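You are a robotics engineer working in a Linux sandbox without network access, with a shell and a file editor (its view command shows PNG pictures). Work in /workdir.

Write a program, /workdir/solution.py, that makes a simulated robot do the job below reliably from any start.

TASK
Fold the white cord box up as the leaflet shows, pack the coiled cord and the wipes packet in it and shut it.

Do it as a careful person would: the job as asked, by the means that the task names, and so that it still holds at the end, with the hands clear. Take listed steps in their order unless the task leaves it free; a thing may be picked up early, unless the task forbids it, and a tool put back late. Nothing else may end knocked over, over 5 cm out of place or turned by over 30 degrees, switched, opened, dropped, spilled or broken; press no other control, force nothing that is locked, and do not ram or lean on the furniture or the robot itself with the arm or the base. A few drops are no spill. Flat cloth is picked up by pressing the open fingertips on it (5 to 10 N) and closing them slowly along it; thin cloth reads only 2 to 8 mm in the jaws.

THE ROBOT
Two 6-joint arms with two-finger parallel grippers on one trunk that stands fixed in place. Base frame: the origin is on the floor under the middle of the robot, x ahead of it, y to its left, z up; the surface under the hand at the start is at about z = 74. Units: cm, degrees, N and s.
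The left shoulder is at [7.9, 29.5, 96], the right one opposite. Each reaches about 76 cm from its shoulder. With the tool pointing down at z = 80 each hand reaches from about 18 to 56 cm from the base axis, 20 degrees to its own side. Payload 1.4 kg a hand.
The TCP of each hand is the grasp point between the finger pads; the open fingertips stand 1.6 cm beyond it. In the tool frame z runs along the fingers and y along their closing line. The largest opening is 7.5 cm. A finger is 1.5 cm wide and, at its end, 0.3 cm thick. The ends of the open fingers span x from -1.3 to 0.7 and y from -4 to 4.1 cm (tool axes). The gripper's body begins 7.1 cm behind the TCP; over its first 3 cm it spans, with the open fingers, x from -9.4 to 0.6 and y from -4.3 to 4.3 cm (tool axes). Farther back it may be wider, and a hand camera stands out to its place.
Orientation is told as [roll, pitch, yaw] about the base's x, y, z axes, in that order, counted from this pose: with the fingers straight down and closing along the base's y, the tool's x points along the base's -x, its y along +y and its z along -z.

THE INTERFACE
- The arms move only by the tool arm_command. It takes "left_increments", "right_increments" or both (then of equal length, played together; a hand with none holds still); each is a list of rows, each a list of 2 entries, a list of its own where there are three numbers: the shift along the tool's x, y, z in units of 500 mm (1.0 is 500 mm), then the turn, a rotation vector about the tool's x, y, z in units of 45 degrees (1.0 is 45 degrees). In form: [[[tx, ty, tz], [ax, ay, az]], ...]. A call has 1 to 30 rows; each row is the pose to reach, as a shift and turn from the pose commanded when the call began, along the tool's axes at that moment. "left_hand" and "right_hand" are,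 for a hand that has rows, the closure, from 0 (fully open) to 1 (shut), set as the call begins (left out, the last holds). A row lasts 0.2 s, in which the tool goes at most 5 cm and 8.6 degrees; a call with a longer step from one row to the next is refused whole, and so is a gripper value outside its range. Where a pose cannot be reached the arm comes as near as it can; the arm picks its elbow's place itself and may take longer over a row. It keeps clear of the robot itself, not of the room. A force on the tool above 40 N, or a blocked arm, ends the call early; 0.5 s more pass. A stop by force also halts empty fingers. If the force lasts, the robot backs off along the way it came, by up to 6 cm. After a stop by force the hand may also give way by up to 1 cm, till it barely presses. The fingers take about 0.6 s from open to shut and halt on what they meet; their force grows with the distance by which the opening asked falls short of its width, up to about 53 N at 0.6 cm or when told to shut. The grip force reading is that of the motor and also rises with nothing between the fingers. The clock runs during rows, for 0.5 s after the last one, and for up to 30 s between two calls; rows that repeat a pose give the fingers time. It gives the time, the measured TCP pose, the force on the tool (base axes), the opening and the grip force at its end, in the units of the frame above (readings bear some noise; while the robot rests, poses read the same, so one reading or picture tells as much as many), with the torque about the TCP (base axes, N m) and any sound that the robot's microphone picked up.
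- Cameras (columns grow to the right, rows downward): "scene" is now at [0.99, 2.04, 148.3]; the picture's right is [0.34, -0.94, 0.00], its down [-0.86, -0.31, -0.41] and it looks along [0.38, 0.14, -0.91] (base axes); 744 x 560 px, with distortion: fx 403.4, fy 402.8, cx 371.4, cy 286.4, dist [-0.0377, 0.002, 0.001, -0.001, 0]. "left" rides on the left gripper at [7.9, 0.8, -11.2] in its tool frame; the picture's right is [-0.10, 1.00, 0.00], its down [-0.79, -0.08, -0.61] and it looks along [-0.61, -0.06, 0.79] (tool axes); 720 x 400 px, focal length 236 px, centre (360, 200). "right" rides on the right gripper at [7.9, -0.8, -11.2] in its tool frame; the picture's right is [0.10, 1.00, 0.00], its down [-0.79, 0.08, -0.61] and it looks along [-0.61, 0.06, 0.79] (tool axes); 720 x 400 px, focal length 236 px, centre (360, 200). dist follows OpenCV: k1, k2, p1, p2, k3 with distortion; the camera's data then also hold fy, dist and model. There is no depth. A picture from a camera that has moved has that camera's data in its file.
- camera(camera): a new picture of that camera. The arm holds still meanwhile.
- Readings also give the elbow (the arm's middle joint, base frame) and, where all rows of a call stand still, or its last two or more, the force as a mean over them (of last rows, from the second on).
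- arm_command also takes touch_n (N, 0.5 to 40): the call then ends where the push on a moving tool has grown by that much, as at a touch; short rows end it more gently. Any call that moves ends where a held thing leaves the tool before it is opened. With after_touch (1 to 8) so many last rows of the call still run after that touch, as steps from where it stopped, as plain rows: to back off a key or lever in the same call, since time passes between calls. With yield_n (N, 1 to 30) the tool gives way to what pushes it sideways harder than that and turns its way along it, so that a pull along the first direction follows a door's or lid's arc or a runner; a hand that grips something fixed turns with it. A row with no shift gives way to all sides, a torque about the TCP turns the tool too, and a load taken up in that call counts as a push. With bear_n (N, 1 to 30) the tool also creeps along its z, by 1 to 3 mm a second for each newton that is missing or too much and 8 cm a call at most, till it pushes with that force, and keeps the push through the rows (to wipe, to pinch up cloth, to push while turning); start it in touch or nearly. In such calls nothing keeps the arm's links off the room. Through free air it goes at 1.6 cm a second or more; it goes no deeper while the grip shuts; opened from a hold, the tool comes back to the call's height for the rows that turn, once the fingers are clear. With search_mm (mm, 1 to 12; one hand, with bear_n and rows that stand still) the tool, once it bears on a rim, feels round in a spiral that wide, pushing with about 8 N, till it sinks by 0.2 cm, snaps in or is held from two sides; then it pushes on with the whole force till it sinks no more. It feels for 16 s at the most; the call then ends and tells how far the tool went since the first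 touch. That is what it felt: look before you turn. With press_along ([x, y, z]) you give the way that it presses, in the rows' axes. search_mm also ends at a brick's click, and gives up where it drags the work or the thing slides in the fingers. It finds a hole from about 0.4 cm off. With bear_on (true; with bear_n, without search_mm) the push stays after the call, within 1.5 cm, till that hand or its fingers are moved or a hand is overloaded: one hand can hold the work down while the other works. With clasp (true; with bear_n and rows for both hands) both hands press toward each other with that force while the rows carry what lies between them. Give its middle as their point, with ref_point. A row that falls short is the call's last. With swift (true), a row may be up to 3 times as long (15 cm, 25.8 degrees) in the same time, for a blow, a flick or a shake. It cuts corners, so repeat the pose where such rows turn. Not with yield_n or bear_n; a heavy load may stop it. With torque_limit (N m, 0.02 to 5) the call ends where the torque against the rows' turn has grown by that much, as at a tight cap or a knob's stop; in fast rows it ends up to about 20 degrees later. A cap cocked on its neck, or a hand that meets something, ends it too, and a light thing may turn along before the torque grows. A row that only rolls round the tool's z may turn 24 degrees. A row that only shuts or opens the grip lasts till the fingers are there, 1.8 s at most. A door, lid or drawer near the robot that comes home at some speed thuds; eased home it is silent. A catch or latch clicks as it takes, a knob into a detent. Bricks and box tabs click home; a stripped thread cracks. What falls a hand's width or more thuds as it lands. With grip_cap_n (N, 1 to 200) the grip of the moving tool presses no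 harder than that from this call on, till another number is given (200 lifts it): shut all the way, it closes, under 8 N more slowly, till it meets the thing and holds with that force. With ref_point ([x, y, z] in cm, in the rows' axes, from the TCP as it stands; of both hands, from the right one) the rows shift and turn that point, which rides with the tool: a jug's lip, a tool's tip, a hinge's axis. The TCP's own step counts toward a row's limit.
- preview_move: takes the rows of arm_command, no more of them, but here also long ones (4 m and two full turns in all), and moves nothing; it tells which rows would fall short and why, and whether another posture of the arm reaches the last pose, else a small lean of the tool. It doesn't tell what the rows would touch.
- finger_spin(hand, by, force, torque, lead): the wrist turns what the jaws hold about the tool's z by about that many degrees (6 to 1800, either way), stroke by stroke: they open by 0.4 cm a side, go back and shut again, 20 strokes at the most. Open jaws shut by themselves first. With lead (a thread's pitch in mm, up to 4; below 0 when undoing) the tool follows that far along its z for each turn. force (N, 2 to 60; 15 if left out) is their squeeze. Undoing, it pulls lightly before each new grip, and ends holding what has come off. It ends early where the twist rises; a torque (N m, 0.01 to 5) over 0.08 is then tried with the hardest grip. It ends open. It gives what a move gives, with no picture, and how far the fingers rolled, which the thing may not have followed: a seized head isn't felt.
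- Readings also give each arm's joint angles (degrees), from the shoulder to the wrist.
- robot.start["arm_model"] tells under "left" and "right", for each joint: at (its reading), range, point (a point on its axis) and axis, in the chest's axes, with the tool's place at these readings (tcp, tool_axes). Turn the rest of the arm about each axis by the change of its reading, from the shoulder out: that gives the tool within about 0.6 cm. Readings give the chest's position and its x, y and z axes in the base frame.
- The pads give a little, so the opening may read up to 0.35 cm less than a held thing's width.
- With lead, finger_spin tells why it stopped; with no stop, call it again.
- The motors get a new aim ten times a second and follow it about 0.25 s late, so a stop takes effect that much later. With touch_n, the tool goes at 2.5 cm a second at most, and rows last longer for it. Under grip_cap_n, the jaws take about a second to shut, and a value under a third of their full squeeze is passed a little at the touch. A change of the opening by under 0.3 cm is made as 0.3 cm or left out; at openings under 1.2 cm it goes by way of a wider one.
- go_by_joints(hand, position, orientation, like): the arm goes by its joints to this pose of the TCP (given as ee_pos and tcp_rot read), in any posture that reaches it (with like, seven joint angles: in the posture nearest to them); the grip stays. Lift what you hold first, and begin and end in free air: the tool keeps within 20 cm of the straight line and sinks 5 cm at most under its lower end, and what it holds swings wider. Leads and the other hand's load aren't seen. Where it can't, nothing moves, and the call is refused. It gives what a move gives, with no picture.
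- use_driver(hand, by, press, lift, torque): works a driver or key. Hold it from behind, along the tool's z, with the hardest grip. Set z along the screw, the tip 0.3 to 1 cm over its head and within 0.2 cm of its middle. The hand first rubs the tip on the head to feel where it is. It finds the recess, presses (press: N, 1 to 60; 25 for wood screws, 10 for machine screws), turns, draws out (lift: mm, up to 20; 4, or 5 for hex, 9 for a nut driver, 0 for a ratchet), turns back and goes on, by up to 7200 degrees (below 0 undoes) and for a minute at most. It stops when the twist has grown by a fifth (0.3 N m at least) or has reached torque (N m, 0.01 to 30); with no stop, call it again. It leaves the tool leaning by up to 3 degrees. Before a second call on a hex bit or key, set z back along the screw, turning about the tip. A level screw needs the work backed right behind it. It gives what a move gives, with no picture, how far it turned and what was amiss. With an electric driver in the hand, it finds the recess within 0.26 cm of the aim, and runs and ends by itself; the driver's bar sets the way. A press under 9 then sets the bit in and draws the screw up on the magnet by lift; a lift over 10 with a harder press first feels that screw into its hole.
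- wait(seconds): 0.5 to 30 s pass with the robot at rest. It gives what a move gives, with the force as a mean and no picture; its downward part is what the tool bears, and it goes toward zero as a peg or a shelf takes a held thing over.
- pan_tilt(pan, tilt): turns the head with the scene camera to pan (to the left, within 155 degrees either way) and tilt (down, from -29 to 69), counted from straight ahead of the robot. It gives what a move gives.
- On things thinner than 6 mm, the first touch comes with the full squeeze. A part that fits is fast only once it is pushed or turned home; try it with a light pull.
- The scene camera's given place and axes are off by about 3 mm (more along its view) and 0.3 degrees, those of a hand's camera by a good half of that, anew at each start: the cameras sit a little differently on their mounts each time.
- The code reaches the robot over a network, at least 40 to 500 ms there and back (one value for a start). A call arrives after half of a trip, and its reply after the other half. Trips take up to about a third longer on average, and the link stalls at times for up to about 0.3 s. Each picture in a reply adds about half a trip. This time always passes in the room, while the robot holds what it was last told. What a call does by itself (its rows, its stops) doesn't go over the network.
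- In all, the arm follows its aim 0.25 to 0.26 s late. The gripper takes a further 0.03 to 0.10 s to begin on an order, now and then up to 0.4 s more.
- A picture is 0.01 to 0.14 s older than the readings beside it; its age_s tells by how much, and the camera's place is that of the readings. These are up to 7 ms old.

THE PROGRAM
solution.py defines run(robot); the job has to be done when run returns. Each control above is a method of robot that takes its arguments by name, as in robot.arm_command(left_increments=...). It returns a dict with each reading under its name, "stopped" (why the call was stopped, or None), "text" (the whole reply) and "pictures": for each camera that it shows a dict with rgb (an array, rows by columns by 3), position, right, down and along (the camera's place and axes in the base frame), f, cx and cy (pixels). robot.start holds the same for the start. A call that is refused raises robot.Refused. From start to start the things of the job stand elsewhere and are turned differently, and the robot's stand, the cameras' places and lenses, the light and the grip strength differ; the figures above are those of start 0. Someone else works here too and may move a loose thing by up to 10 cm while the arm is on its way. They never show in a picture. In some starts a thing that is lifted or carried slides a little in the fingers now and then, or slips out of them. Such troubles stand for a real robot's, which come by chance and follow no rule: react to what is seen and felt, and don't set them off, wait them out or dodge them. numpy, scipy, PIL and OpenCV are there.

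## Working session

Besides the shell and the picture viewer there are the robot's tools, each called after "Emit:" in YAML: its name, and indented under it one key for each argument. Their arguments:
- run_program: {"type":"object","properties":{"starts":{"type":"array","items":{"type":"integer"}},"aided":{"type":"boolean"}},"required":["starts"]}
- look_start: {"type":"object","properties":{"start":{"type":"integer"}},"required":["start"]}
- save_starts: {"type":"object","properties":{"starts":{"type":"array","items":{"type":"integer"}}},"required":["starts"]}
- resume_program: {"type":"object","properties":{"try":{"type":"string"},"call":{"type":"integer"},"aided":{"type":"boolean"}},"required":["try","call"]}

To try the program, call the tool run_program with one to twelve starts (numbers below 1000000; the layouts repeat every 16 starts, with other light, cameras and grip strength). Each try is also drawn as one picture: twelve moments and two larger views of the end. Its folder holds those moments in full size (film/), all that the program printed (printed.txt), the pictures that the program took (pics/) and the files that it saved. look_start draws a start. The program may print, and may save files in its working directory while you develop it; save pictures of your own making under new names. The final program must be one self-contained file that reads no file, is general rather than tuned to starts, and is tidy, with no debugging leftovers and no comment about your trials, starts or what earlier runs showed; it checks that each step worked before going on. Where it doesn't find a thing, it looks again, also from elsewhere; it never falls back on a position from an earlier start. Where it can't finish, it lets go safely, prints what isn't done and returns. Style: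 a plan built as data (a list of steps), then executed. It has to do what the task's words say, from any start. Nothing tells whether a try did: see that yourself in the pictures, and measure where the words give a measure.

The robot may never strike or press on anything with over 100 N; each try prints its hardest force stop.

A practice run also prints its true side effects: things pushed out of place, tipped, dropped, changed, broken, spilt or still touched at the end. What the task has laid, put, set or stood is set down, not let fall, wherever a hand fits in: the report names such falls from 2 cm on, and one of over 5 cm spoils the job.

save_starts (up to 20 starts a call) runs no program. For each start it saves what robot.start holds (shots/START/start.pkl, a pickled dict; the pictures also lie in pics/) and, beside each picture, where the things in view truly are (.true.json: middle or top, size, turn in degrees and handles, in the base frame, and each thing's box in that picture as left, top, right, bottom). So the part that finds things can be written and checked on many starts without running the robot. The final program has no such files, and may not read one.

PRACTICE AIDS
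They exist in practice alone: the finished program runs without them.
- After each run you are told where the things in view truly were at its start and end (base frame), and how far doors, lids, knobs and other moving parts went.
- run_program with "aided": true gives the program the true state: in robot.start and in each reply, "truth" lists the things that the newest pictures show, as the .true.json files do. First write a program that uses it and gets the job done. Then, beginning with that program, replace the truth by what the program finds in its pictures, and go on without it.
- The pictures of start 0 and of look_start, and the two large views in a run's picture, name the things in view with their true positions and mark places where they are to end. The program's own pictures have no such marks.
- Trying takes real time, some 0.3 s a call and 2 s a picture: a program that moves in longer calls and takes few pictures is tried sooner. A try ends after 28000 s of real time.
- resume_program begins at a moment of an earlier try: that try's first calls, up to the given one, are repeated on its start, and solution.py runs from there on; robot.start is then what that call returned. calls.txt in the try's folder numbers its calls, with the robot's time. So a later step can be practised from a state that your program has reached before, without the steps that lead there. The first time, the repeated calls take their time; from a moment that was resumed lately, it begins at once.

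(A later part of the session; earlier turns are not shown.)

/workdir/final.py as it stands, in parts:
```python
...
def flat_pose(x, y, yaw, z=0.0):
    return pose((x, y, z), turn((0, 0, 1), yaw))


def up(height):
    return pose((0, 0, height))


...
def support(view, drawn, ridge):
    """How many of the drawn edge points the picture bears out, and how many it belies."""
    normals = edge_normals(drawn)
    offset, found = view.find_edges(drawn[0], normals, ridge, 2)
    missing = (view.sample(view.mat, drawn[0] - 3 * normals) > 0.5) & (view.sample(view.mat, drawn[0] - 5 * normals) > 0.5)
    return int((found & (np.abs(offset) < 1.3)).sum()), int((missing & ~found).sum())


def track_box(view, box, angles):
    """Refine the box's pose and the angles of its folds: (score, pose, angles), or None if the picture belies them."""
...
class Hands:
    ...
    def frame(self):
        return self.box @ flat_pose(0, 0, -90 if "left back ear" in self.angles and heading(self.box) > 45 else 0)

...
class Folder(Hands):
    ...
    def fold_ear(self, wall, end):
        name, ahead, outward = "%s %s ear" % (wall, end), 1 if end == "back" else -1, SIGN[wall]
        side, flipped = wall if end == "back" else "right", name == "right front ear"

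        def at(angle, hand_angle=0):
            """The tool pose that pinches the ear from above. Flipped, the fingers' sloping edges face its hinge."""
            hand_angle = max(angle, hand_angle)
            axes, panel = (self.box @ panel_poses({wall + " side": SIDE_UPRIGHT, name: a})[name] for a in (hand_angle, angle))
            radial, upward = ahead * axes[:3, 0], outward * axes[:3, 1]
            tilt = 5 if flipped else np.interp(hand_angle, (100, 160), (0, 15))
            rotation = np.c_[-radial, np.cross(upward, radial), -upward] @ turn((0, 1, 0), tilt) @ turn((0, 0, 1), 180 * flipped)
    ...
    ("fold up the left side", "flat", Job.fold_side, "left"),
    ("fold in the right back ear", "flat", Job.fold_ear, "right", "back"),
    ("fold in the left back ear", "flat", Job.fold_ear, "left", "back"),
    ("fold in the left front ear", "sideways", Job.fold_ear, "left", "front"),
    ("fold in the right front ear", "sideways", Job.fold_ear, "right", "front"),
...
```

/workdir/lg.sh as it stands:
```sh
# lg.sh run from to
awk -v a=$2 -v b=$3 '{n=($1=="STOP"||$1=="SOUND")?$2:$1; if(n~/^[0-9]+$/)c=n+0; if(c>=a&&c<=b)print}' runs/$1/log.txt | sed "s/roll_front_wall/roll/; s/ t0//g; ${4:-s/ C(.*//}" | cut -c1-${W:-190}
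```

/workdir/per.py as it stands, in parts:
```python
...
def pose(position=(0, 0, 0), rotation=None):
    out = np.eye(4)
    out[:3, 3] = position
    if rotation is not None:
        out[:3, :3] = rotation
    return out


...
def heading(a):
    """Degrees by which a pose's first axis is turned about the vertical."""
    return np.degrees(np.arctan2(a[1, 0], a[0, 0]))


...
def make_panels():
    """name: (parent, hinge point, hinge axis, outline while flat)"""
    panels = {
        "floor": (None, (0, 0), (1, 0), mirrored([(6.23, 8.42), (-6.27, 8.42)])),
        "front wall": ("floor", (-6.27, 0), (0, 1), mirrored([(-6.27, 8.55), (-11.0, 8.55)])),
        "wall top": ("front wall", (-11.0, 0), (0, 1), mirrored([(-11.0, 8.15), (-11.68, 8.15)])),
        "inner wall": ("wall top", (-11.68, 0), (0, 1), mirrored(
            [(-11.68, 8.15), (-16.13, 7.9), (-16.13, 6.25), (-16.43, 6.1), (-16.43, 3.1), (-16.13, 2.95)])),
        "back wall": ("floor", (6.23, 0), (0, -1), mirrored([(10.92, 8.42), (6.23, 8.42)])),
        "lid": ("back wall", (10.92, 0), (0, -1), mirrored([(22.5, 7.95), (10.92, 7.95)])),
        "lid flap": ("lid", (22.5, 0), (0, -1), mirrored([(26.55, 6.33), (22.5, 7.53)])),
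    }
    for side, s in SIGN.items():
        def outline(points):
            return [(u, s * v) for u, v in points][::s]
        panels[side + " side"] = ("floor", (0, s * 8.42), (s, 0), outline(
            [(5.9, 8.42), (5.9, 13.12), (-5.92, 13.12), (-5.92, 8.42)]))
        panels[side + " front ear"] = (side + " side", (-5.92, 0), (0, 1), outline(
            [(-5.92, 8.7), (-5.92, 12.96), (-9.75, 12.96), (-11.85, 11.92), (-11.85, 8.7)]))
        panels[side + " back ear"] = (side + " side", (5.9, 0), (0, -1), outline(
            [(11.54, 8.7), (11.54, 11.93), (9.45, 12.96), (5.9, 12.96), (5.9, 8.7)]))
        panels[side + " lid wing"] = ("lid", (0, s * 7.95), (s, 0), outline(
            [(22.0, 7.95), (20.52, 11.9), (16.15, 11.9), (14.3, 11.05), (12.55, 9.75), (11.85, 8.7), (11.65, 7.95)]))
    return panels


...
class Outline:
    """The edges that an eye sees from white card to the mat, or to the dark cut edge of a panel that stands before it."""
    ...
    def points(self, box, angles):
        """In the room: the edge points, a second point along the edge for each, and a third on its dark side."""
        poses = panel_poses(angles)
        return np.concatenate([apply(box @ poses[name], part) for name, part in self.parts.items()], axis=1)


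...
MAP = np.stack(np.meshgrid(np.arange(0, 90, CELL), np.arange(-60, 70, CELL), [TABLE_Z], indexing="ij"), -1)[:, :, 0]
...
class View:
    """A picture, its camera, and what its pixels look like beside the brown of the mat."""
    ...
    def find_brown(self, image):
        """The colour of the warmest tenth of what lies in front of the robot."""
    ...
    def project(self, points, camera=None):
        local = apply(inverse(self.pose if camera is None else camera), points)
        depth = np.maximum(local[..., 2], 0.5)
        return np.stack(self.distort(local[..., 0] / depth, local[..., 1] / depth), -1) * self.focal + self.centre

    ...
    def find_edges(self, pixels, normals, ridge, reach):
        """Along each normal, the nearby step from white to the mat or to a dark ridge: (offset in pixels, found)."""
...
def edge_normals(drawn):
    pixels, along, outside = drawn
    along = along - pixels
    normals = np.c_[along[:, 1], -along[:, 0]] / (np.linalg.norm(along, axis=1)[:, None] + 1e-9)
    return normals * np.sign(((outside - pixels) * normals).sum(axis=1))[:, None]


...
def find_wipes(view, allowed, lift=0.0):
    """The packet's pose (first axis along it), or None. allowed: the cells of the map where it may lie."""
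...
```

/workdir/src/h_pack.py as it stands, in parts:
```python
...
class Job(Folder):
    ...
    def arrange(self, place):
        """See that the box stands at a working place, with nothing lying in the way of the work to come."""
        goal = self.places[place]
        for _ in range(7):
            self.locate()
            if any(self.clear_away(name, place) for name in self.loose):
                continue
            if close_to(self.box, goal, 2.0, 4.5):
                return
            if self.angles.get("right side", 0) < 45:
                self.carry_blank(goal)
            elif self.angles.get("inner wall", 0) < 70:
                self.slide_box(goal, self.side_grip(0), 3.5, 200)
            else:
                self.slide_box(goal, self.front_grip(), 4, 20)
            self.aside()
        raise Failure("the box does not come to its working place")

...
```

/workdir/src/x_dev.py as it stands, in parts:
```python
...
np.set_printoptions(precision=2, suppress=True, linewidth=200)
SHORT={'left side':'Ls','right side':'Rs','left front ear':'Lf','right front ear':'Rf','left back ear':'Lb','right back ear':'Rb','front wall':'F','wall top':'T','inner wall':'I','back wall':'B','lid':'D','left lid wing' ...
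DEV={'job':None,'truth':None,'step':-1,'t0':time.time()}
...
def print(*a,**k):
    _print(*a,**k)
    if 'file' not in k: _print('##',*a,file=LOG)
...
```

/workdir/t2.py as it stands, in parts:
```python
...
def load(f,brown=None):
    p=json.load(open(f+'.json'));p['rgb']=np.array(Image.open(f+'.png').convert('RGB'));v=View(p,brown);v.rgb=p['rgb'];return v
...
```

```bash
cd /workdir; W=150 bash lg.sh 059_start0 98 124; echo; W=170 bash lg.sh 059_start6 70 84 's/ C([^)]*)//'; W=150 bash lg.sh 059_start6 190 232; ls runs/059_start1/pics | tail -4;  ls runs/059_start6/pics | tail -24 | grep png
```

```text
98 arrange:1318>aside>rise:928  l(-14.3 8.4 8.3) e(-0.3 -0.8 0.3) p(0 0 0) w0.00 |  | 42.4 11.3 74.2 y61.5
99 arrange:1318>aside>rise:928  r(-13.8 9.2 7.8) e(0.2 0.0 -0.2) p(0 0 0) w0.00 |  | 42.4 11.3 74.2 y61.5
100 arrange:1318>aside:941  l(16.9 22.7 24.1) e(0.1 -0.3 -0.2) p(0 0 0) w0.00 r(-40.8 17.0 24.5) e(-0.1 0.2 0.1) p(0 0 0) w0.00 |  | 42.4 11.3 74.2 y6
101 LOC 42.5 10.3 y61.5  ||  | 42.4 11.3 74.2 y61.6
102 arrange:1313>carry_blank>approach:945  l(-13.9 9.9 6.8) e(0.1 0.7 -0.2) p(0 0 0) w0.00 r(-13.9 9.3 6.8) e(0.1 0.1 -0.2) p(0 0 0) w0.00 |  | 42.4 1
103 LOC 42.5 10.3 y61.5  ||  | 42.4 11.3 74.2 y61.5
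104 arrange:1313>carry_blank:1352  l(-13.9 9.6 1.3) e(0.1 0.5 -0.2) p(0 0 0) w0.00 r(-14.1 9.1 1.6) e(-0.1 -0.1 0.1) p(0 0 0) w0.00 |  | 42.4 11.3 74.
105 arrange:1313>carry_blank:1353  l(-14.1 8.8 1.5) e(-0.1 -0.4 0.0) p(0 0 0) w0.00 |  | 42.4 11.3 74.2 y61.5
106 arrange:1313>carry_blank:1353  l(-14.0 9.1 1.6) e(0.0 -0.1 0.1) p(0 0 0) w0.00 |  | 42.4 11.3 74.2 y61.5
107 arrange:1313>carry_blank:1354  l(-15.0 1.2 4.4) e(-1.0 -7.0 3.2) p(0 -8 0) w0.00 r(-14.5 3.0 2.0) e(-0.5 -5.2 0.8) p(-0 -8 0) w0.00 |  | 41.5 12.0
108 arrange:1313>carry_blank:1355  l(-16.7 5.4 4.3) e(-1.8 -7.1 3.1) p(-2 -8 0) w0.00 r(-19.2 -1.1 1.8) e(-0.3 -4.4 0.6) p(2 -8 0) w0.00 |  | 41.5 12.
109 arrange:1313>carry_blank:1356  l(-15.1 12.9 0.8) e(-0.3 -0.6 0.2) p(0 0 0) w0.00 r(-19.5 3.9 0.3) e(-0.4 -0.5 -0.3) p(0 0 0) w0.00 |  | 41.5 12.0 
110 arrange:1318>aside>rise:928  l(-14.2 8.4 8.4) e(-0.2 -0.8 0.4) p(0 0 0) w0.00 |  | 41.5 12.0 74.2 y57.2
111 arrange:1318>aside>rise:928  r(-13.6 9.2 7.8) e(0.4 -0.0 -0.2) p(0 0 0) w0.00 |  | 41.5 12.0 74.2 y57.2
112 arrange:1318>aside:941  l(13.7 24.9 24.1) e(0.3 -0.6 -0.2) p(0 0 0) w0.00 r(-38.7 21.6 24.7) e(-0.3 -0.1 0.4) p(0 0 0) w0.00 |  | 41.5 12.0 74.2 y
113 LOC 41.6 11.0 y57.2  ||  | 41.5 12.0 74.2 y57.1
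114 arrange:1313>carry_blank>approach:945  l(-14.1 9.9 6.7) e(-0.1 0.7 -0.3) p(0 0 0) w0.00 r(-13.8 9.0 6.7) e(0.2 -0.2 -0.3) p(0 0 0) w0.00 |  | 41.5
115 LOC 41.6 11.0 y57.2  ||  | 41.5 12.0 74.2 y57.2
116 arrange:1313>carry_blank:1352  l(-14.0 9.4 1.4) e(-0.0 0.3 -0.1) p(0 0 0) w0.00 r(-14.0 8.9 1.6) e(-0.0 -0.3 0.1) p(0 0 0) w0.00 |  | 41.5 12.0 74
117 arrange:1313>carry_blank:1353  l(-14.1 9.1 1.5) e(-0.1 -0.1 -0.0) p(0 0 0) w0.00 r(-14.0 9.2 1.5) e(0.0 0.0 0.0) p(0 0 0) w0.00 |  | 41.5 12.0 74.
118 arrange:1313>carry_blank:1354  l(-14.0 9.3 1.1) e(-0.0 1.2 -0.1) p(0 -8 0) w0.00 r(-14.2 9.1 0.6) e(-0.2 0.9 -0.6) p(-0 -8 0) w0.00 |  | 41.5 12.0
## Could not gauge the left hand in steep poses: a move was cut short: left hand out of reach, approached as far as the arm can: row 2 (row 2: the arm
119 let_go:1472>withdraw:933  l(-13.9 10.5 7.5) e(0.1 -0.2 -0.4) p(0 0 0) w0.00 |  | 41.5 12.0 74.2 y57.2
120 let_go:1472>withdraw:933  r(-14.2 10.5 5.8) e(-0.0 0.1 -1.6) p(0 0 0) w0.00 |  | 41.5 12.0 74.2 y57.2
121 let_go:1473>aside>rise:928  r(-14.6 10.4 6.3) e(-0.4 -0.1 -1.7) p(0 0 0) w0.00 |  | 41.5 12.0 74.2 y57.2
122 let_go:1473>aside:941  l(14.4 22.2 23.7) e(0.4 -0.5 -0.6) p(0 0 0) w0.00 r(-44.6 15.2 23.8) e(0.3 -0.0 -0.5) p(0 0 0) w0.00 |  | 41.5 12.0 74.2 y5
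==== end 3 False  | 41.5 12.0 74.2 y57.1
##   at call 122  | 41.5 12.0 74.2 y57.1
==== step 3 gauge the left hand in steep poses call 122 t 244
123 LOC 41.6 11.0 y57.2  ||  | 41.5 12.0 74.2 y57.1
124 arrange:1313>carry_blank>approach:945  l(-13.6 10.7 6.0) e(0.4 1.5 -1.0) p(0 0 0) w0.00 r(-13.7 9.1 5.5) e(0.3 -0.0 -1.5) p(0 0 0) w0.00 |  | 41.5

70 LOC 44.4 -0.3 y6.3  ||  | 44.5 -0.5 74.1 y6.1 W(49.2 -22.5 74.8 y90)
71 arrange:1308>clear_away>pick_up:1404  r(2.4 22.3 7.5) e(0.0 -0.2 0.0) p(0 0 0) w6.50 |  | 44.5 -0.5 74.1 y6.0 W(49.2 -22.5 74.8 y90)
73 THING wipes 46.6 -22.1 y85 ||  44.5 -0.5 74.1 y6.0 W(49.2 -22.5 74.8 y90)
74 arrange:1308>clear_away>pick_up:1404  r(-0.3 21.8 6.8) e(-0.2 -0.1 -0.6) p(0 0 0) w6.50 |  | 44.5 -0.5 74.1 y6.0 W(49.2 -22.5 74.8 y90)
76 THING wipes 49.2 -22.2 y91 ||  44.5 -0.5 74.1 y6.0 W(49.2 -22.5 74.8 y90)
77 arrange:1308>clear_away>pick_up:1404  r(2.8 22.0 7.7) e(0.4 -0.2 0.2) p(0 0 0) w6.50 |  | 44.5 -0.5 74.1 y6.0 W(49.2 -22.5 74.8 y90)
79 THING wipes 47.3 -22.5 y92 ||  44.5 -0.5 74.1 y6.0 W(49.2 -22.5 74.8 y90)
80 arrange:1308>clear_away>pick_up:1412  r(-0.5 22.3 3.0) e(-0.9 -0.0 -0.5) p(0 0 0) w6.50 |  | 44.5 -0.5 74.1 y6.0 W(49.2 -22.5 74.8 y90)
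81 arrange:1308>clear_away>pick_up:1413  r(1.2 22.2 3.6) e(0.7 -0.1 0.1) p(0 0 0) w6.50 |  | 44.5 -0.5 74.1 y6.0 W(49.2 -22.5 74.8 y90)
82 arrange:1308>clear_away>pick_up:1413  r(0.3 22.4 3.3) e(-0.1 0.1 -0.1) p(0 0 0) w6.50 |  | 44.5 -0.5 74.1 y6.0 W(49.2 -22.5 74.8 y90)
83 arrange:1308>clear_away>pick_up:1413  r(0.3 22.4 3.5) e(-0.1 0.1 0.0) p(0 0 0) w6.50 |  | 44.5 -0.5 74.1 y6.0 W(49.2 -22.5 74.8 y90)
84 arrange:1308>clear_away>pick_up:1414  r(0.3 22.5 1.6) e(-0.1 0.1 1.1) p(0 0 0) w6.48 |  | 44.5 -0.5 74.1 y6.0 W(49.2 -22.5 74.8 y90)
190 fold_side:993>pry_side:1014  l(3.1 14.5 1.9) e(-0.4 0.1 -0.1) p(0 0 0) w0.00 | Rs78 | 35.5 -0.2 74.1 y0.4
191 fold_side:993>pry_side:1014  l(3.9 14.3 2.2) e(0.4 -0.1 0.2) p(0 0 0) w0.00 | Rs78 | 35.5 -0.2 74.1 y0.4
192 fold_side:993>pry_side:1014  l(3.7 14.3 2.1) e(0.2 -0.1 0.1) p(0 0 0) w0.00 | Rs78 | 35.5 -0.2 74.1 y0.4
193 fold_side:993>pry_side:1015  l(3.4 13.1 1.8) e(-0.1 -0.3 -0.2) p(0 -8 0) w0.00 | Ls4 Rs78 | 35.5 -0.3 74.6 y0.2 t3
194 fold_side:993>pry_side:1017  l(3.2 12.8 1.5) e(-0.3 -0.1 -0.2) p(0 -8 0) w0.00 | Ls4 Rs78 | 35.5 -0.3 74.8 y0.2 t4
195 fold_side:993>pry_side:1017  l(3.1 12.8 1.4) e(-0.3 -0.2 -0.3) p(0 -8 0) w0.00 | Ls4 Rs78 | 35.5 -0.4 74.7 y0.4 t4
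196 fold_side:993>pry_side:1019  l(0.1 11.2 0.5) e(-0.9 0.4 -0.5) p(0 0 0) w0.00 | Ls2 Rs78 | 35.5 -0.4 74.9 y0.4 t5
197 hold_at_once:960>rise>ease:921  r(3.9 7.8 0.3) e(-0.1 -0.1 -0.0) p(0 0 0) w0.00 | Ls2 Rs78 | 35.5 -0.4 74.9 y0.4 t5
198 fold_side:994>hold_at_once>rise:928  r(4.1 7.7 7.8) e(0.1 -0.2 -0.2) p(0 0 0) w0.00 | Ls2 Rs78 | 35.6 -0.5 75.0 y0.0 t5
199 fold_side:994>hold_at_once:961  r(-0.6 2.3 1.8) e(-0.6 0.3 -0.2) p(0 0 0) w0.00 | Ls2 Rs78 | 35.6 -0.5 74.9 y-0.0 t5
200 fold_side:994>hold_at_once:962  r(-0.1 2.3 -0.0) e(-0.1 0.3 -0.3) p(0 0 -20) w0.00 | Ls22 Rs78 | 35.6 -0.5 74.1 y0.0
## Could not fold up the left side: the box is not to be seen.
210 let_go:1472>withdraw:933  l(1.4 17.3 3.9) e(0.5 0.1 -0.1) p(0 0 0) w0.00 | Ls10 Rs78 | 35.6 -0.5 74.1 y0.0
211 let_go:1472>withdraw:933  r(0.1 4.4 6.4) e(0.3 -0.2 -0.2) p(0 0 0) w0.00 | Ls10 Rs78 | 35.6 -0.5 74.1 y0.0
212 let_go:1473>aside>rise:928  l(1.2 17.3 7.9) e(0.4 0.1 -0.1) p(0 0 0) w0.00 | Ls10 Rs78 | 35.6 -0.5 74.1 y0.0
213 let_go:1473>aside>rise:928  r(-0.0 4.5 7.9) e(0.2 -0.0 -0.1) p(0 0 0) w0.00 | Ls10 Rs78 | 35.6 -0.5 74.1 y0.0
214 let_go:1473>aside:941  l(-5.2 34.9 24.6) e(-0.1 -0.2 0.2) p(0 0 0) w0.00 r(-5.3 34.7 24.4) e(0.3 -0.2 0.1) p(0 0 0) w0.00 | Ls10 Rs78 | 35.6 -0.5 
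==== end 6 False Ls10 Rs78 | 35.6 -0.5 74.1 y0.0
##   at call 214 Ls10 Rs78 | 35.6 -0.5 74.1 y0.0
==== step 6 fold up the left side call 214 t 572
217 LOC 35.5 -0.3 y-0.3 Ls17 Rs77 || Ls10 Rs78 | 35.6 -0.5 74.1 y0.0
218 fold_side:992>hold>approach:945  r(3.9 7.6 7.6) e(-0.1 -0.3 -0.4) p(0 0 0) w0.00 | Ls10 Rs78 | 35.6 -0.5 74.1 y0.0
219 LOC 35.4 -0.2 y-0.3 Ls19 Rs77 || Ls10 Rs78 | 35.6 -0.5 74.1 y0.0
220 fold_side:992>hold>hold_at_once:961  r(3.5 7.8 1.9) e(-0.5 -0.1 -0.1) p(0 0 0) w0.00 | Ls10 Rs78 | 35.6 -0.5 74.1 y0.0
221 fold_side:992>hold>hold_at_once:962  r(3.7 7.6 0.2) e(-0.3 -0.3 -0.1) p(-0 -3 -13) w0.00 | Ls10 Rs78 | 35.6 -0.5 74.1 y0.0
222 LOC 35.4 -0.2 y-0.4 Ls21 Rs76 || Ls10 Rs78 | 35.6 -0.5 74.1 y0.0
223 fold_side:993>pry_side:1013  l(3.1 14.7 1.9) e(-0.4 0.2 -0.1) p(0 0 0) w0.00 | Ls10 Rs78 | 35.6 -0.5 74.1 y0.0
224 fold_side:993>pry_side:1014  l(3.7 14.2 1.9) e(0.2 -0.3 -0.1) p(0 0 0) w0.00 | Ls10 Rs78 | 35.6 -0.5 74.1 y0.0
225 fold_side:993>pry_side:1014  l(3.4 14.7 1.9) e(-0.1 0.2 -0.1) p(0 0 0) w0.00 | Ls10 Rs78 | 35.6 -0.5 74.1 y0.0
226 fold_side:993>pry_side:1014  l(3.3 14.4 2.0) e(-0.2 -0.0 0.0) p(0 0 0) w0.00 | Ls10 Rs78 | 35.6 -0.5 74.1 y0.0
227 fold_side:993>pry_side:1015  l(3.6 12.9 1.9) e(0.1 -0.6 -0.1) p(0 -8 0) w0.00 | Ls22 Rs78 | 35.6 -0.5 74.3 y-0.2 t1
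228 fold_side:993>pry_side:1017  l(3.5 12.1 2.2) e(0.1 -0.9 0.5) p(0 -8 0) w0.00 | Ls18 Rs78 | 35.6 -0.6 74.8 y-0.0 t5
229 fold_side:993>pry_side:1017  l(3.1 12.3 1.9) e(-0.4 -0.7 0.2) p(0 -8 0) w0.00 | Ls15 Rs78 | 35.5 -0.6 74.7 y0.4 t4
230 fold_side:993>pry_side:1019  l(0.4 11.0 0.7) e(-0.6 0.2 -0.3) p(0 0 0) w0.00 | Ls14 Rs78 | 35.5 -0.7 74.6 y0.4 t3
231 hold_at_once:960>rise>ease:921  r(3.8 7.8 0.3) e(-0.2 -0.1 -0.0) p(0 0 0) w0.00 | Ls13 Rs78 | 35.5 -0.7 74.6 y0.4 t3
232 fold_side:994>hold_at_once>rise:928  r(4.1 7.7 7.8) e(0.1 -0.3 -0.2) p(0 0 0) w0.00 | Ls11 Rs78 | 35.6 -0.7 74.7 y0.0 t4
122_scene.json
122_scene.png
125_right.json
125_right.png
211_scene.png
214_scene.png
217_scene.png
236_scene.png
239_scene.png
242_scene.png
250_scene.png
252_scene.png
255_scene.png
269_scene.png
272_scene.png
275_scene.png
```

```bash
cd /workdir; python3 - <<'E'
import pickle,numpy as np
st=pickle.load(open('shots/1/start.pkl','rb'))
for k,v in st['arm_model']['left'].items(): print(k,np.round(v,2).tolist())
E
grep -n "" runs/059_start1/calls.txt | sed -n 82,90p | cut -c1-200; cat mos.py
```

```text
at [35.76, 23.58, 0.0, 82.29, 73.57, 89.23, 35.05]
range [[-148.0, 173.0], [-88.0, 118.0], [0.0, 0.0], [2.0, 175.0], [-88.0, 88.0], [2.0, 178.0], [-118.0, 118.0]]
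point [[6.0, 30.0, -4.09], [7.62, 28.83, 0.0], [7.62, 28.83, 0.0], [16.19, 22.66, 24.19], [36.65, 7.93, 23.27], [39.91, 5.58, 15.9], [36.71, 7.83, 12.34]]
axis [[0.0, 0.0, -1.0], [0.58, 0.81, 0.0], [0.0, 0.0, 0.0], [0.58, 0.81, 0.0], [0.58, 0.81, 0.0], [0.81, -0.58, 0.01], [0.0, 0.02, 1.0]]
82:82 95.4 s arm_command
83:83 97.7 s arm_command
84:84 97.8 s camera
85:85 100.6 s arm_command
86:86 101.7 s wait
87:87 101.7 s camera
88:88 102.8 s arm_command
89:89 103.8 s arm_command
90:90 104.9 s arm_command
import sys,glob
from PIL import Image,ImageDraw
# usage: mos.py cols scale files...
cols=int(sys.argv[1]);sc=float(sys.argv[2]);F=sys.argv[3:]
ims=[]
for f in F:
    im=Image.open(f).convert('RGB')
    if im.size==(720,400): im=im.rotate(180)
    im=im.resize((int(im.width*sc),int(im.height*sc)),Image.LANCZOS); ImageDraw.Draw(im).text((3,3),f.split('/')[-1],fill=(255,255,0)); ims.append(im)
w=max(i.width for i in ims);rows=[ims[k:k+cols] for k in range(0,len(ims),cols)]
H=sum(max(i.height for i in r) for r in rows)
out=Image.new('RGB',(w*cols,H));y=0
for r in rows:
    for k,i in enumerate(r): out.paste(i,(k*w,y))
    y+=max(i.height for i in r)
out.save('/workdir/v/a.png')Traceback (most recent call last):
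  File "<stdin>", line 3, in <module>
    return _wrapfunc(a, 'round', decimals=decimals, out=out)
    return _wrapit(obj, method, *args, **kwds)
    result = getattr(arr, method)(*args, **kwds)
numpy._core._exceptions._UFuncOutputCastingError: Cannot cast ufunc 'multiply' output from dtype('float64') to dtype('bool') with casting rule 'same_kind'
```

```bash
cd /workdir; ls runs/059_start6/pics | grep png | tr '\n' ' '; python3 mos.py 2 1 runs/059_start1/pics/125_right.png runs/059_start6/pics/$(ls runs/059_start6/pics | grep right.png | sed -n 7p) runs/059_start6/pics/$(ls runs/059_start6/pics | grep right.png | sed -n 8p) runs/059_start6/pics/$(ls runs/059_start6/pics | grep right.png | sed -n 9p) runs/059_start6/pics/236_scene.png runs/059_start0/pics/$(ls runs/059_start0/pics | grep scene.png | tail -1)
```

```text
000_left.png 000_right.png 000_scene.png 004_scene.png 005_scene.png 006_scene.png 009_left.png 013_left.png 017_left.png 020_left.png 024_left.png 028_left.png 032_scene.png 033_scene.png 036_right.png 040_right.png 044_right.png 047_right.png 051_right.png 055_right.png 059_scene.png 060_scene.png 063_left.png 085_scene.png 088_right.png 092_right.png 096_right.png 107_scene.png 110_right.png 132_scene.png 134_scene.png 149_scene.png 150_scene.png 153_left.png 156_left.png 160_left.png 164_scene.png 165_scene.png 166_scene.png 169_right.png 172_right.png 176_right.png 179_scene.png 180_scene.png 182_scene.png 185_scene.png 199_scene.png 208_scene.png 209_scene.png 211_scene.png 214_scene.png 217_scene.png 236_scene.png 239_scene.png 242_scene.png 250_scene.png 252_scene.png 255_scene.png 269_scene.png 272_scene.png 275_scene.png 
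```

View /workdir/v/a.png

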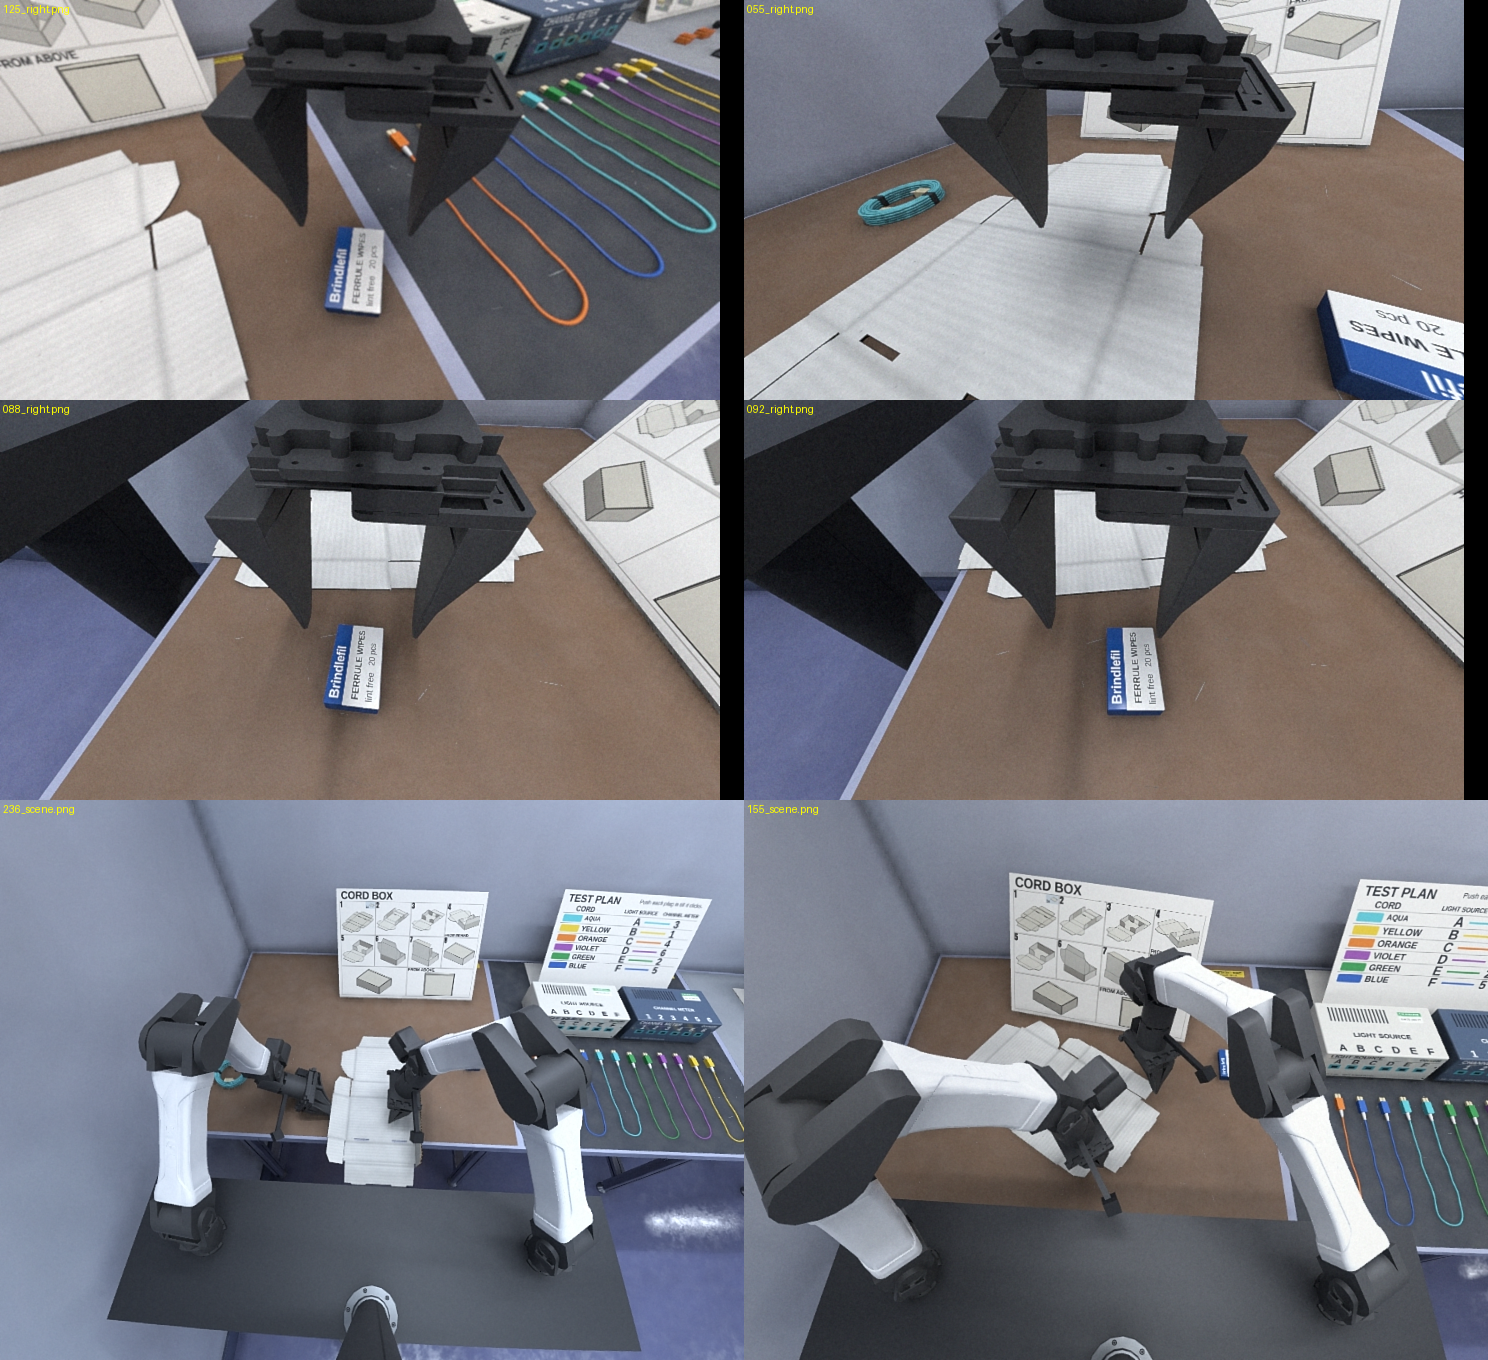

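```bash
cd /workdir; cat > t2.py <<'E'
import pickle,json,time,glob
from per import *
from PIL import Image
np.set_printoptions(precision=2,suppress=True,linewidth=200)
def load(f):
    p=json.load(open(f+'.json'));p['rgb']=np.array(Image.open(f+'.png').convert('RGB'));v=View(p);v.rgb=p['rgb'];return v
SH={'left side':'Ls','right side':'Rs','left front ear':'Lf','right front ear':'Rf','left back ear':'Lb','right back ear':'Rb','front wall':'F','wall top':'T','inner wall':'I','back wall':'B','lid':'D','left lid wing':'Lw','right lid wing':'Rw','lid flap':'P'}
LG={v:k for k,v in SH.items()}
def A(**k): return {LG[a]:b for a,b in k.items()}
def classes(v):
    o=np.zeros(v.rgb.shape,np.uint8);o[v.mat]=(140,90,40);o[v.white]=255;o[v.teal]=(0,255,200);o[v.bluish]=(120,120,255);o[v.blue]=(0,0,255);return o
def show(v,box,ang,sc=3):
    o=Outline(box,ang,v.pose[:3,3]);d=v.project(o.points(box,ang));n=edge_normals(d);off,f=v.find_edges(d[0],n,o.ridge,2)
    c=np.maximum(d[0].mean(0).astype(int)-(110,100),0)
    im=cv2.resize(v.rgb[c[1]:c[1]+200,c[0]:c[0]+220],None,fx=sc,fy=sc,interpolation=cv2.INTER_CUBIC)
    for p,ok,r in zip(d[0],f&(abs(off)<1.3),o.ridge):
        cv2.circle(im,tuple(((p-c+.5)*sc-.5).round().astype(int)),1,((0,255,0) if not r else (0,200,255)) if ok else (255,0,0),-1)
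    return im
def save(T,cols=3):
    T=list(T)
    while len(T)%cols: T.append(T[0]*0)
    cv2.imwrite('v/a.png',np.vstack([np.hstack(T[i:i+cols]) for i in range(0,len(T),cols)])[...,::-1])
E
python3 - <<'E'
from t2 import *
T=[]
for f in ('059_start1/pics/125_right','059_start6/pics/088_right','059_start6/pics/092_right','059_start6/pics/096_right'):
    v=load('runs/'+f);sm=cv2.GaussianBlur(v.rgb.astype(np.float32)+2,(0,0),0.8)
    r=find_wipes(v,MAP[...,1]>-36);print(v.find_brown(sm),None if r is None else (r[:2,3],heading(r)))
    T.append(classes(v)[::-1,::-1])
save(T,2)
E
```

```text
[227.15 225.61 225.25] None
[49.26 50.18 53.27] (array([ 46.44, -22.34]), np.float64(81.6))
[47.91 48.61 51.65] (array([ 48.65, -22.67]), np.float64(87.72))
[48.89 49.99 53.06] (array([ 48.65, -22.87]), np.float64(86.28))
```

View /workdir/v/a.png

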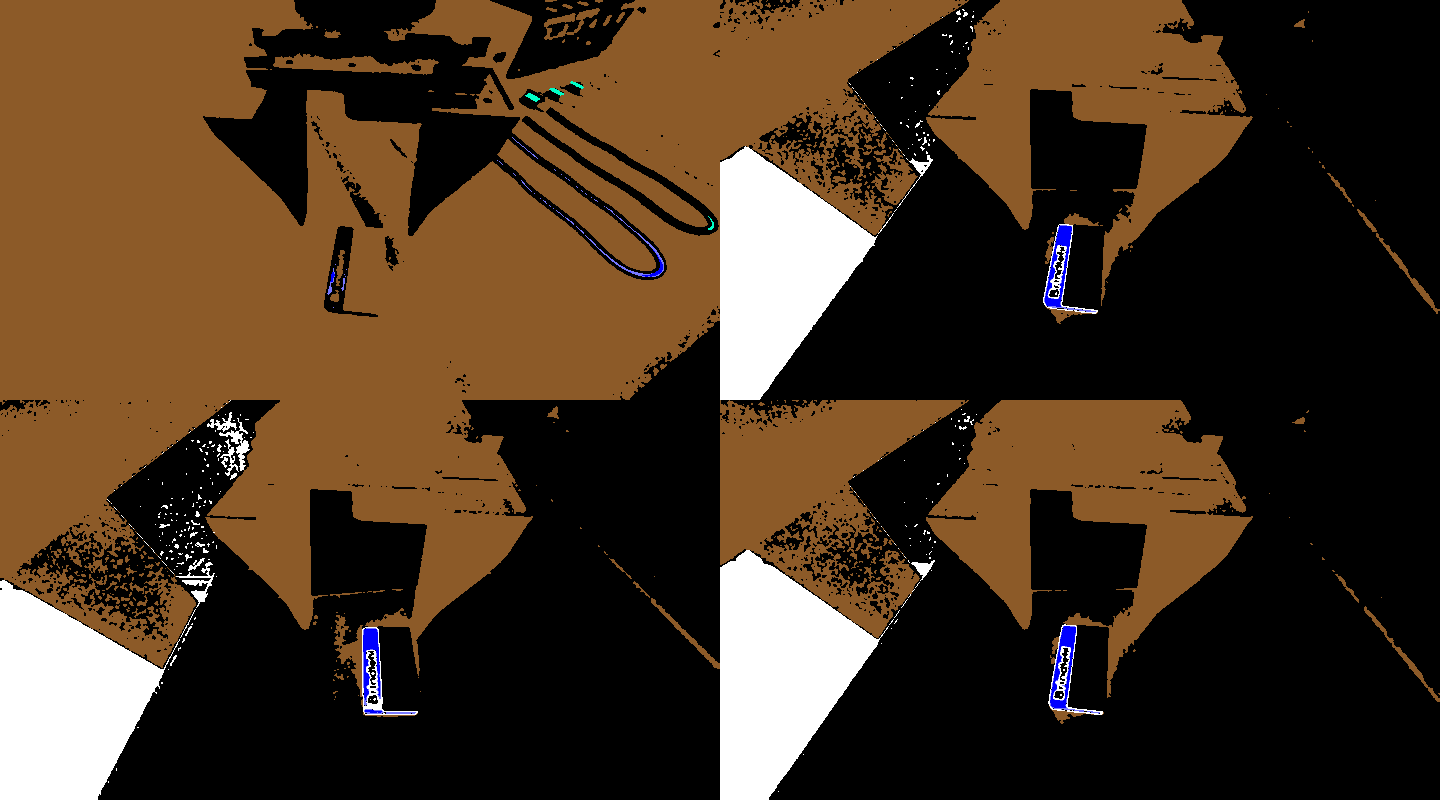

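```bash
cd /workdir; grep -il "drag" runs/0*/solution.py | head; for r in 010 011 012 013 014 015 016 017 018; do d=$(ls -d runs/${r}_* | head -1); echo "== $d"; tail -n 12 $d/solution.py | grep -v STATE | cut -c1-170 | tail -5; done 2>/dev/null | head -70; W=150 bash lg.sh 059_start0 93 97
```

```text
runs/052_start4/solution.py
== runs/010_start4
    rig.view('left');rig.view('scene')
    checkpoint(rig,'b',box)
    go('left',(0,14,4.5),o,.5)
    wait(1);wait(5);wait(20)

== runs/011_start4
        go('left',(0,12.2,0.6),o,.2)
        go('left',(0,12.1,1.2),o,.2)
        go('left',(0,11.8,1.8),o,.2)
        go('left',(0,15,2),o,.6)

== runs/012_start4
        go('left',(0,13.8,-0.1),o,.4,say=False)
        go('left',(0,10.5,-0.1),o,.3)
        for w in (0.2,0.5,0.8,1.2,1.6,2.2): go('left',(0,10.5,w),o,.2)
        go('left',(0,15,2),o,.6)

== runs/013_start4
        go('left',(u,13.1-push-0.3,2.2),o,1.2)
        rig.view('left')
        go('left',(u,15,2),o,1)
        wait(3)

== runs/014_start4
    rig.view('left')
    go('left',(u-1,16,5),o,1)
    wait(1);wait(10)
    checkpoint(rig,'c',box)

== runs/015_start4
            print(w,hand(rig,'left',box),'edge',pt('left side',(0,13.12,0),'right side')[1:])
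        for i in range(2):
            rig.take(rig.robot.wait(seconds=2));print('  edge',pt('left side',(0,13.12,0),'right side')[1:])
        go('left',(0,15,3),o,1)

== runs/016_start4
    go('left',(0,15,14),o,2)
    wait(2);wait(10)
    go('right',(0,-13,5),(25,0,0),.5)
    rig.view('scene');wait(5)

== runs/017_start4
    g3('left',(u+5,13-push,0.8),(-50,-20,0),.4,swing=4)
    g3('left',(u+9,13-push,0.7),(-50,-10,0),.4,swing=4)
    rig.view('left');rig.view('scene')
    checkpoint(rig,'u',box)

== runs/018_start4
    g3('left',(u-5,13-push,0.8),(-50,-20,0),.4,swing=4)
    g3('left',(u-9,13-push,0.7),(-50,-10,0),.4,swing=4)
    rig.view('left');rig.view('scene')
    checkpoint(rig,'u',box)

93 arrange:1313>carry_blank:1353  l(-14.0 9.3 1.5) e(0.0 0.1 -0.0) p(0 0 0) w0.00 r(-13.9 9.2 1.3) e(0.1 0.1 -0.2) p(0 0 0) w0.00 |  | 41.3 10.5 74.1 
94 arrange:1313>carry_blank:1353  r(-14.0 9.1 1.4) e(-0.0 -0.1 -0.1) p(0 0 0) w0.00 |  | 41.3 10.5 74.1 y65.3
95 arrange:1313>carry_blank:1354  l(-15.1 1.3 4.8) e(-1.1 -6.9 3.6) p(0 -8 0) w0.00 r(-14.3 3.4 1.9) e(-0.3 -4.7 0.7) p(-0 -8 0) w0.00 |  | 42.4 11.3 
96 arrange:1313>carry_blank:1355  l(-16.4 4.7 4.3) e(-1.8 -7.0 3.1) p(-1 -8 0) w0.00 r(-18.1 -0.5 1.8) e(-0.8 -4.9 0.6) p(1 -8 0) w0.00 |  | 42.4 11.3
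97 arrange:1313>carry_blank:1356  l(-14.8 12.1 0.8) e(-0.4 -0.5 0.2) p(0 0 0) w0.00 r(-17.6 5.1 0.8) e(-0.1 -0.3 0.2) p(0 0 0) w0.00 |  | 42.4 11.3 74
```

```bash
cd /workdir; python3 - <<'E'
from t2 import *
import pickle
st=pickle.load(open('runs/059_start6/ck_06.pkl','rb'));print(st['rig']['camera_lift'],st['job']['places']['flat'][:2,3],st['table']['near'],st['table']['far'])
T=[]
for f,a in(('236',A(Rs=78,Ls=20)),('217',A(Rs=78,Ls=0)),('211',A(Rs=78,Ls=0))):
    v=load('runs/059_start6/pics/%s_scene'%f);v.pose=up(st['rig']['camera_lift'])@v.pose
    b=flat_pose(35.4,-0.3,0,74);o=Outline(b,a,v.pose[:3,3]);print(support(v,v.project(o.points(b,a)),o.ridge),len(o.ridge),track_box(v,b,a) is not None)
    T.append(show(v,b,a,2))
save(T)
E
```

```text
-0.0845057385278723 [35.2  0. ] 31.200000000000003 78.0
(84, 0) 259 False
(98, 0) 260 False
(93, 0) 260 True
```

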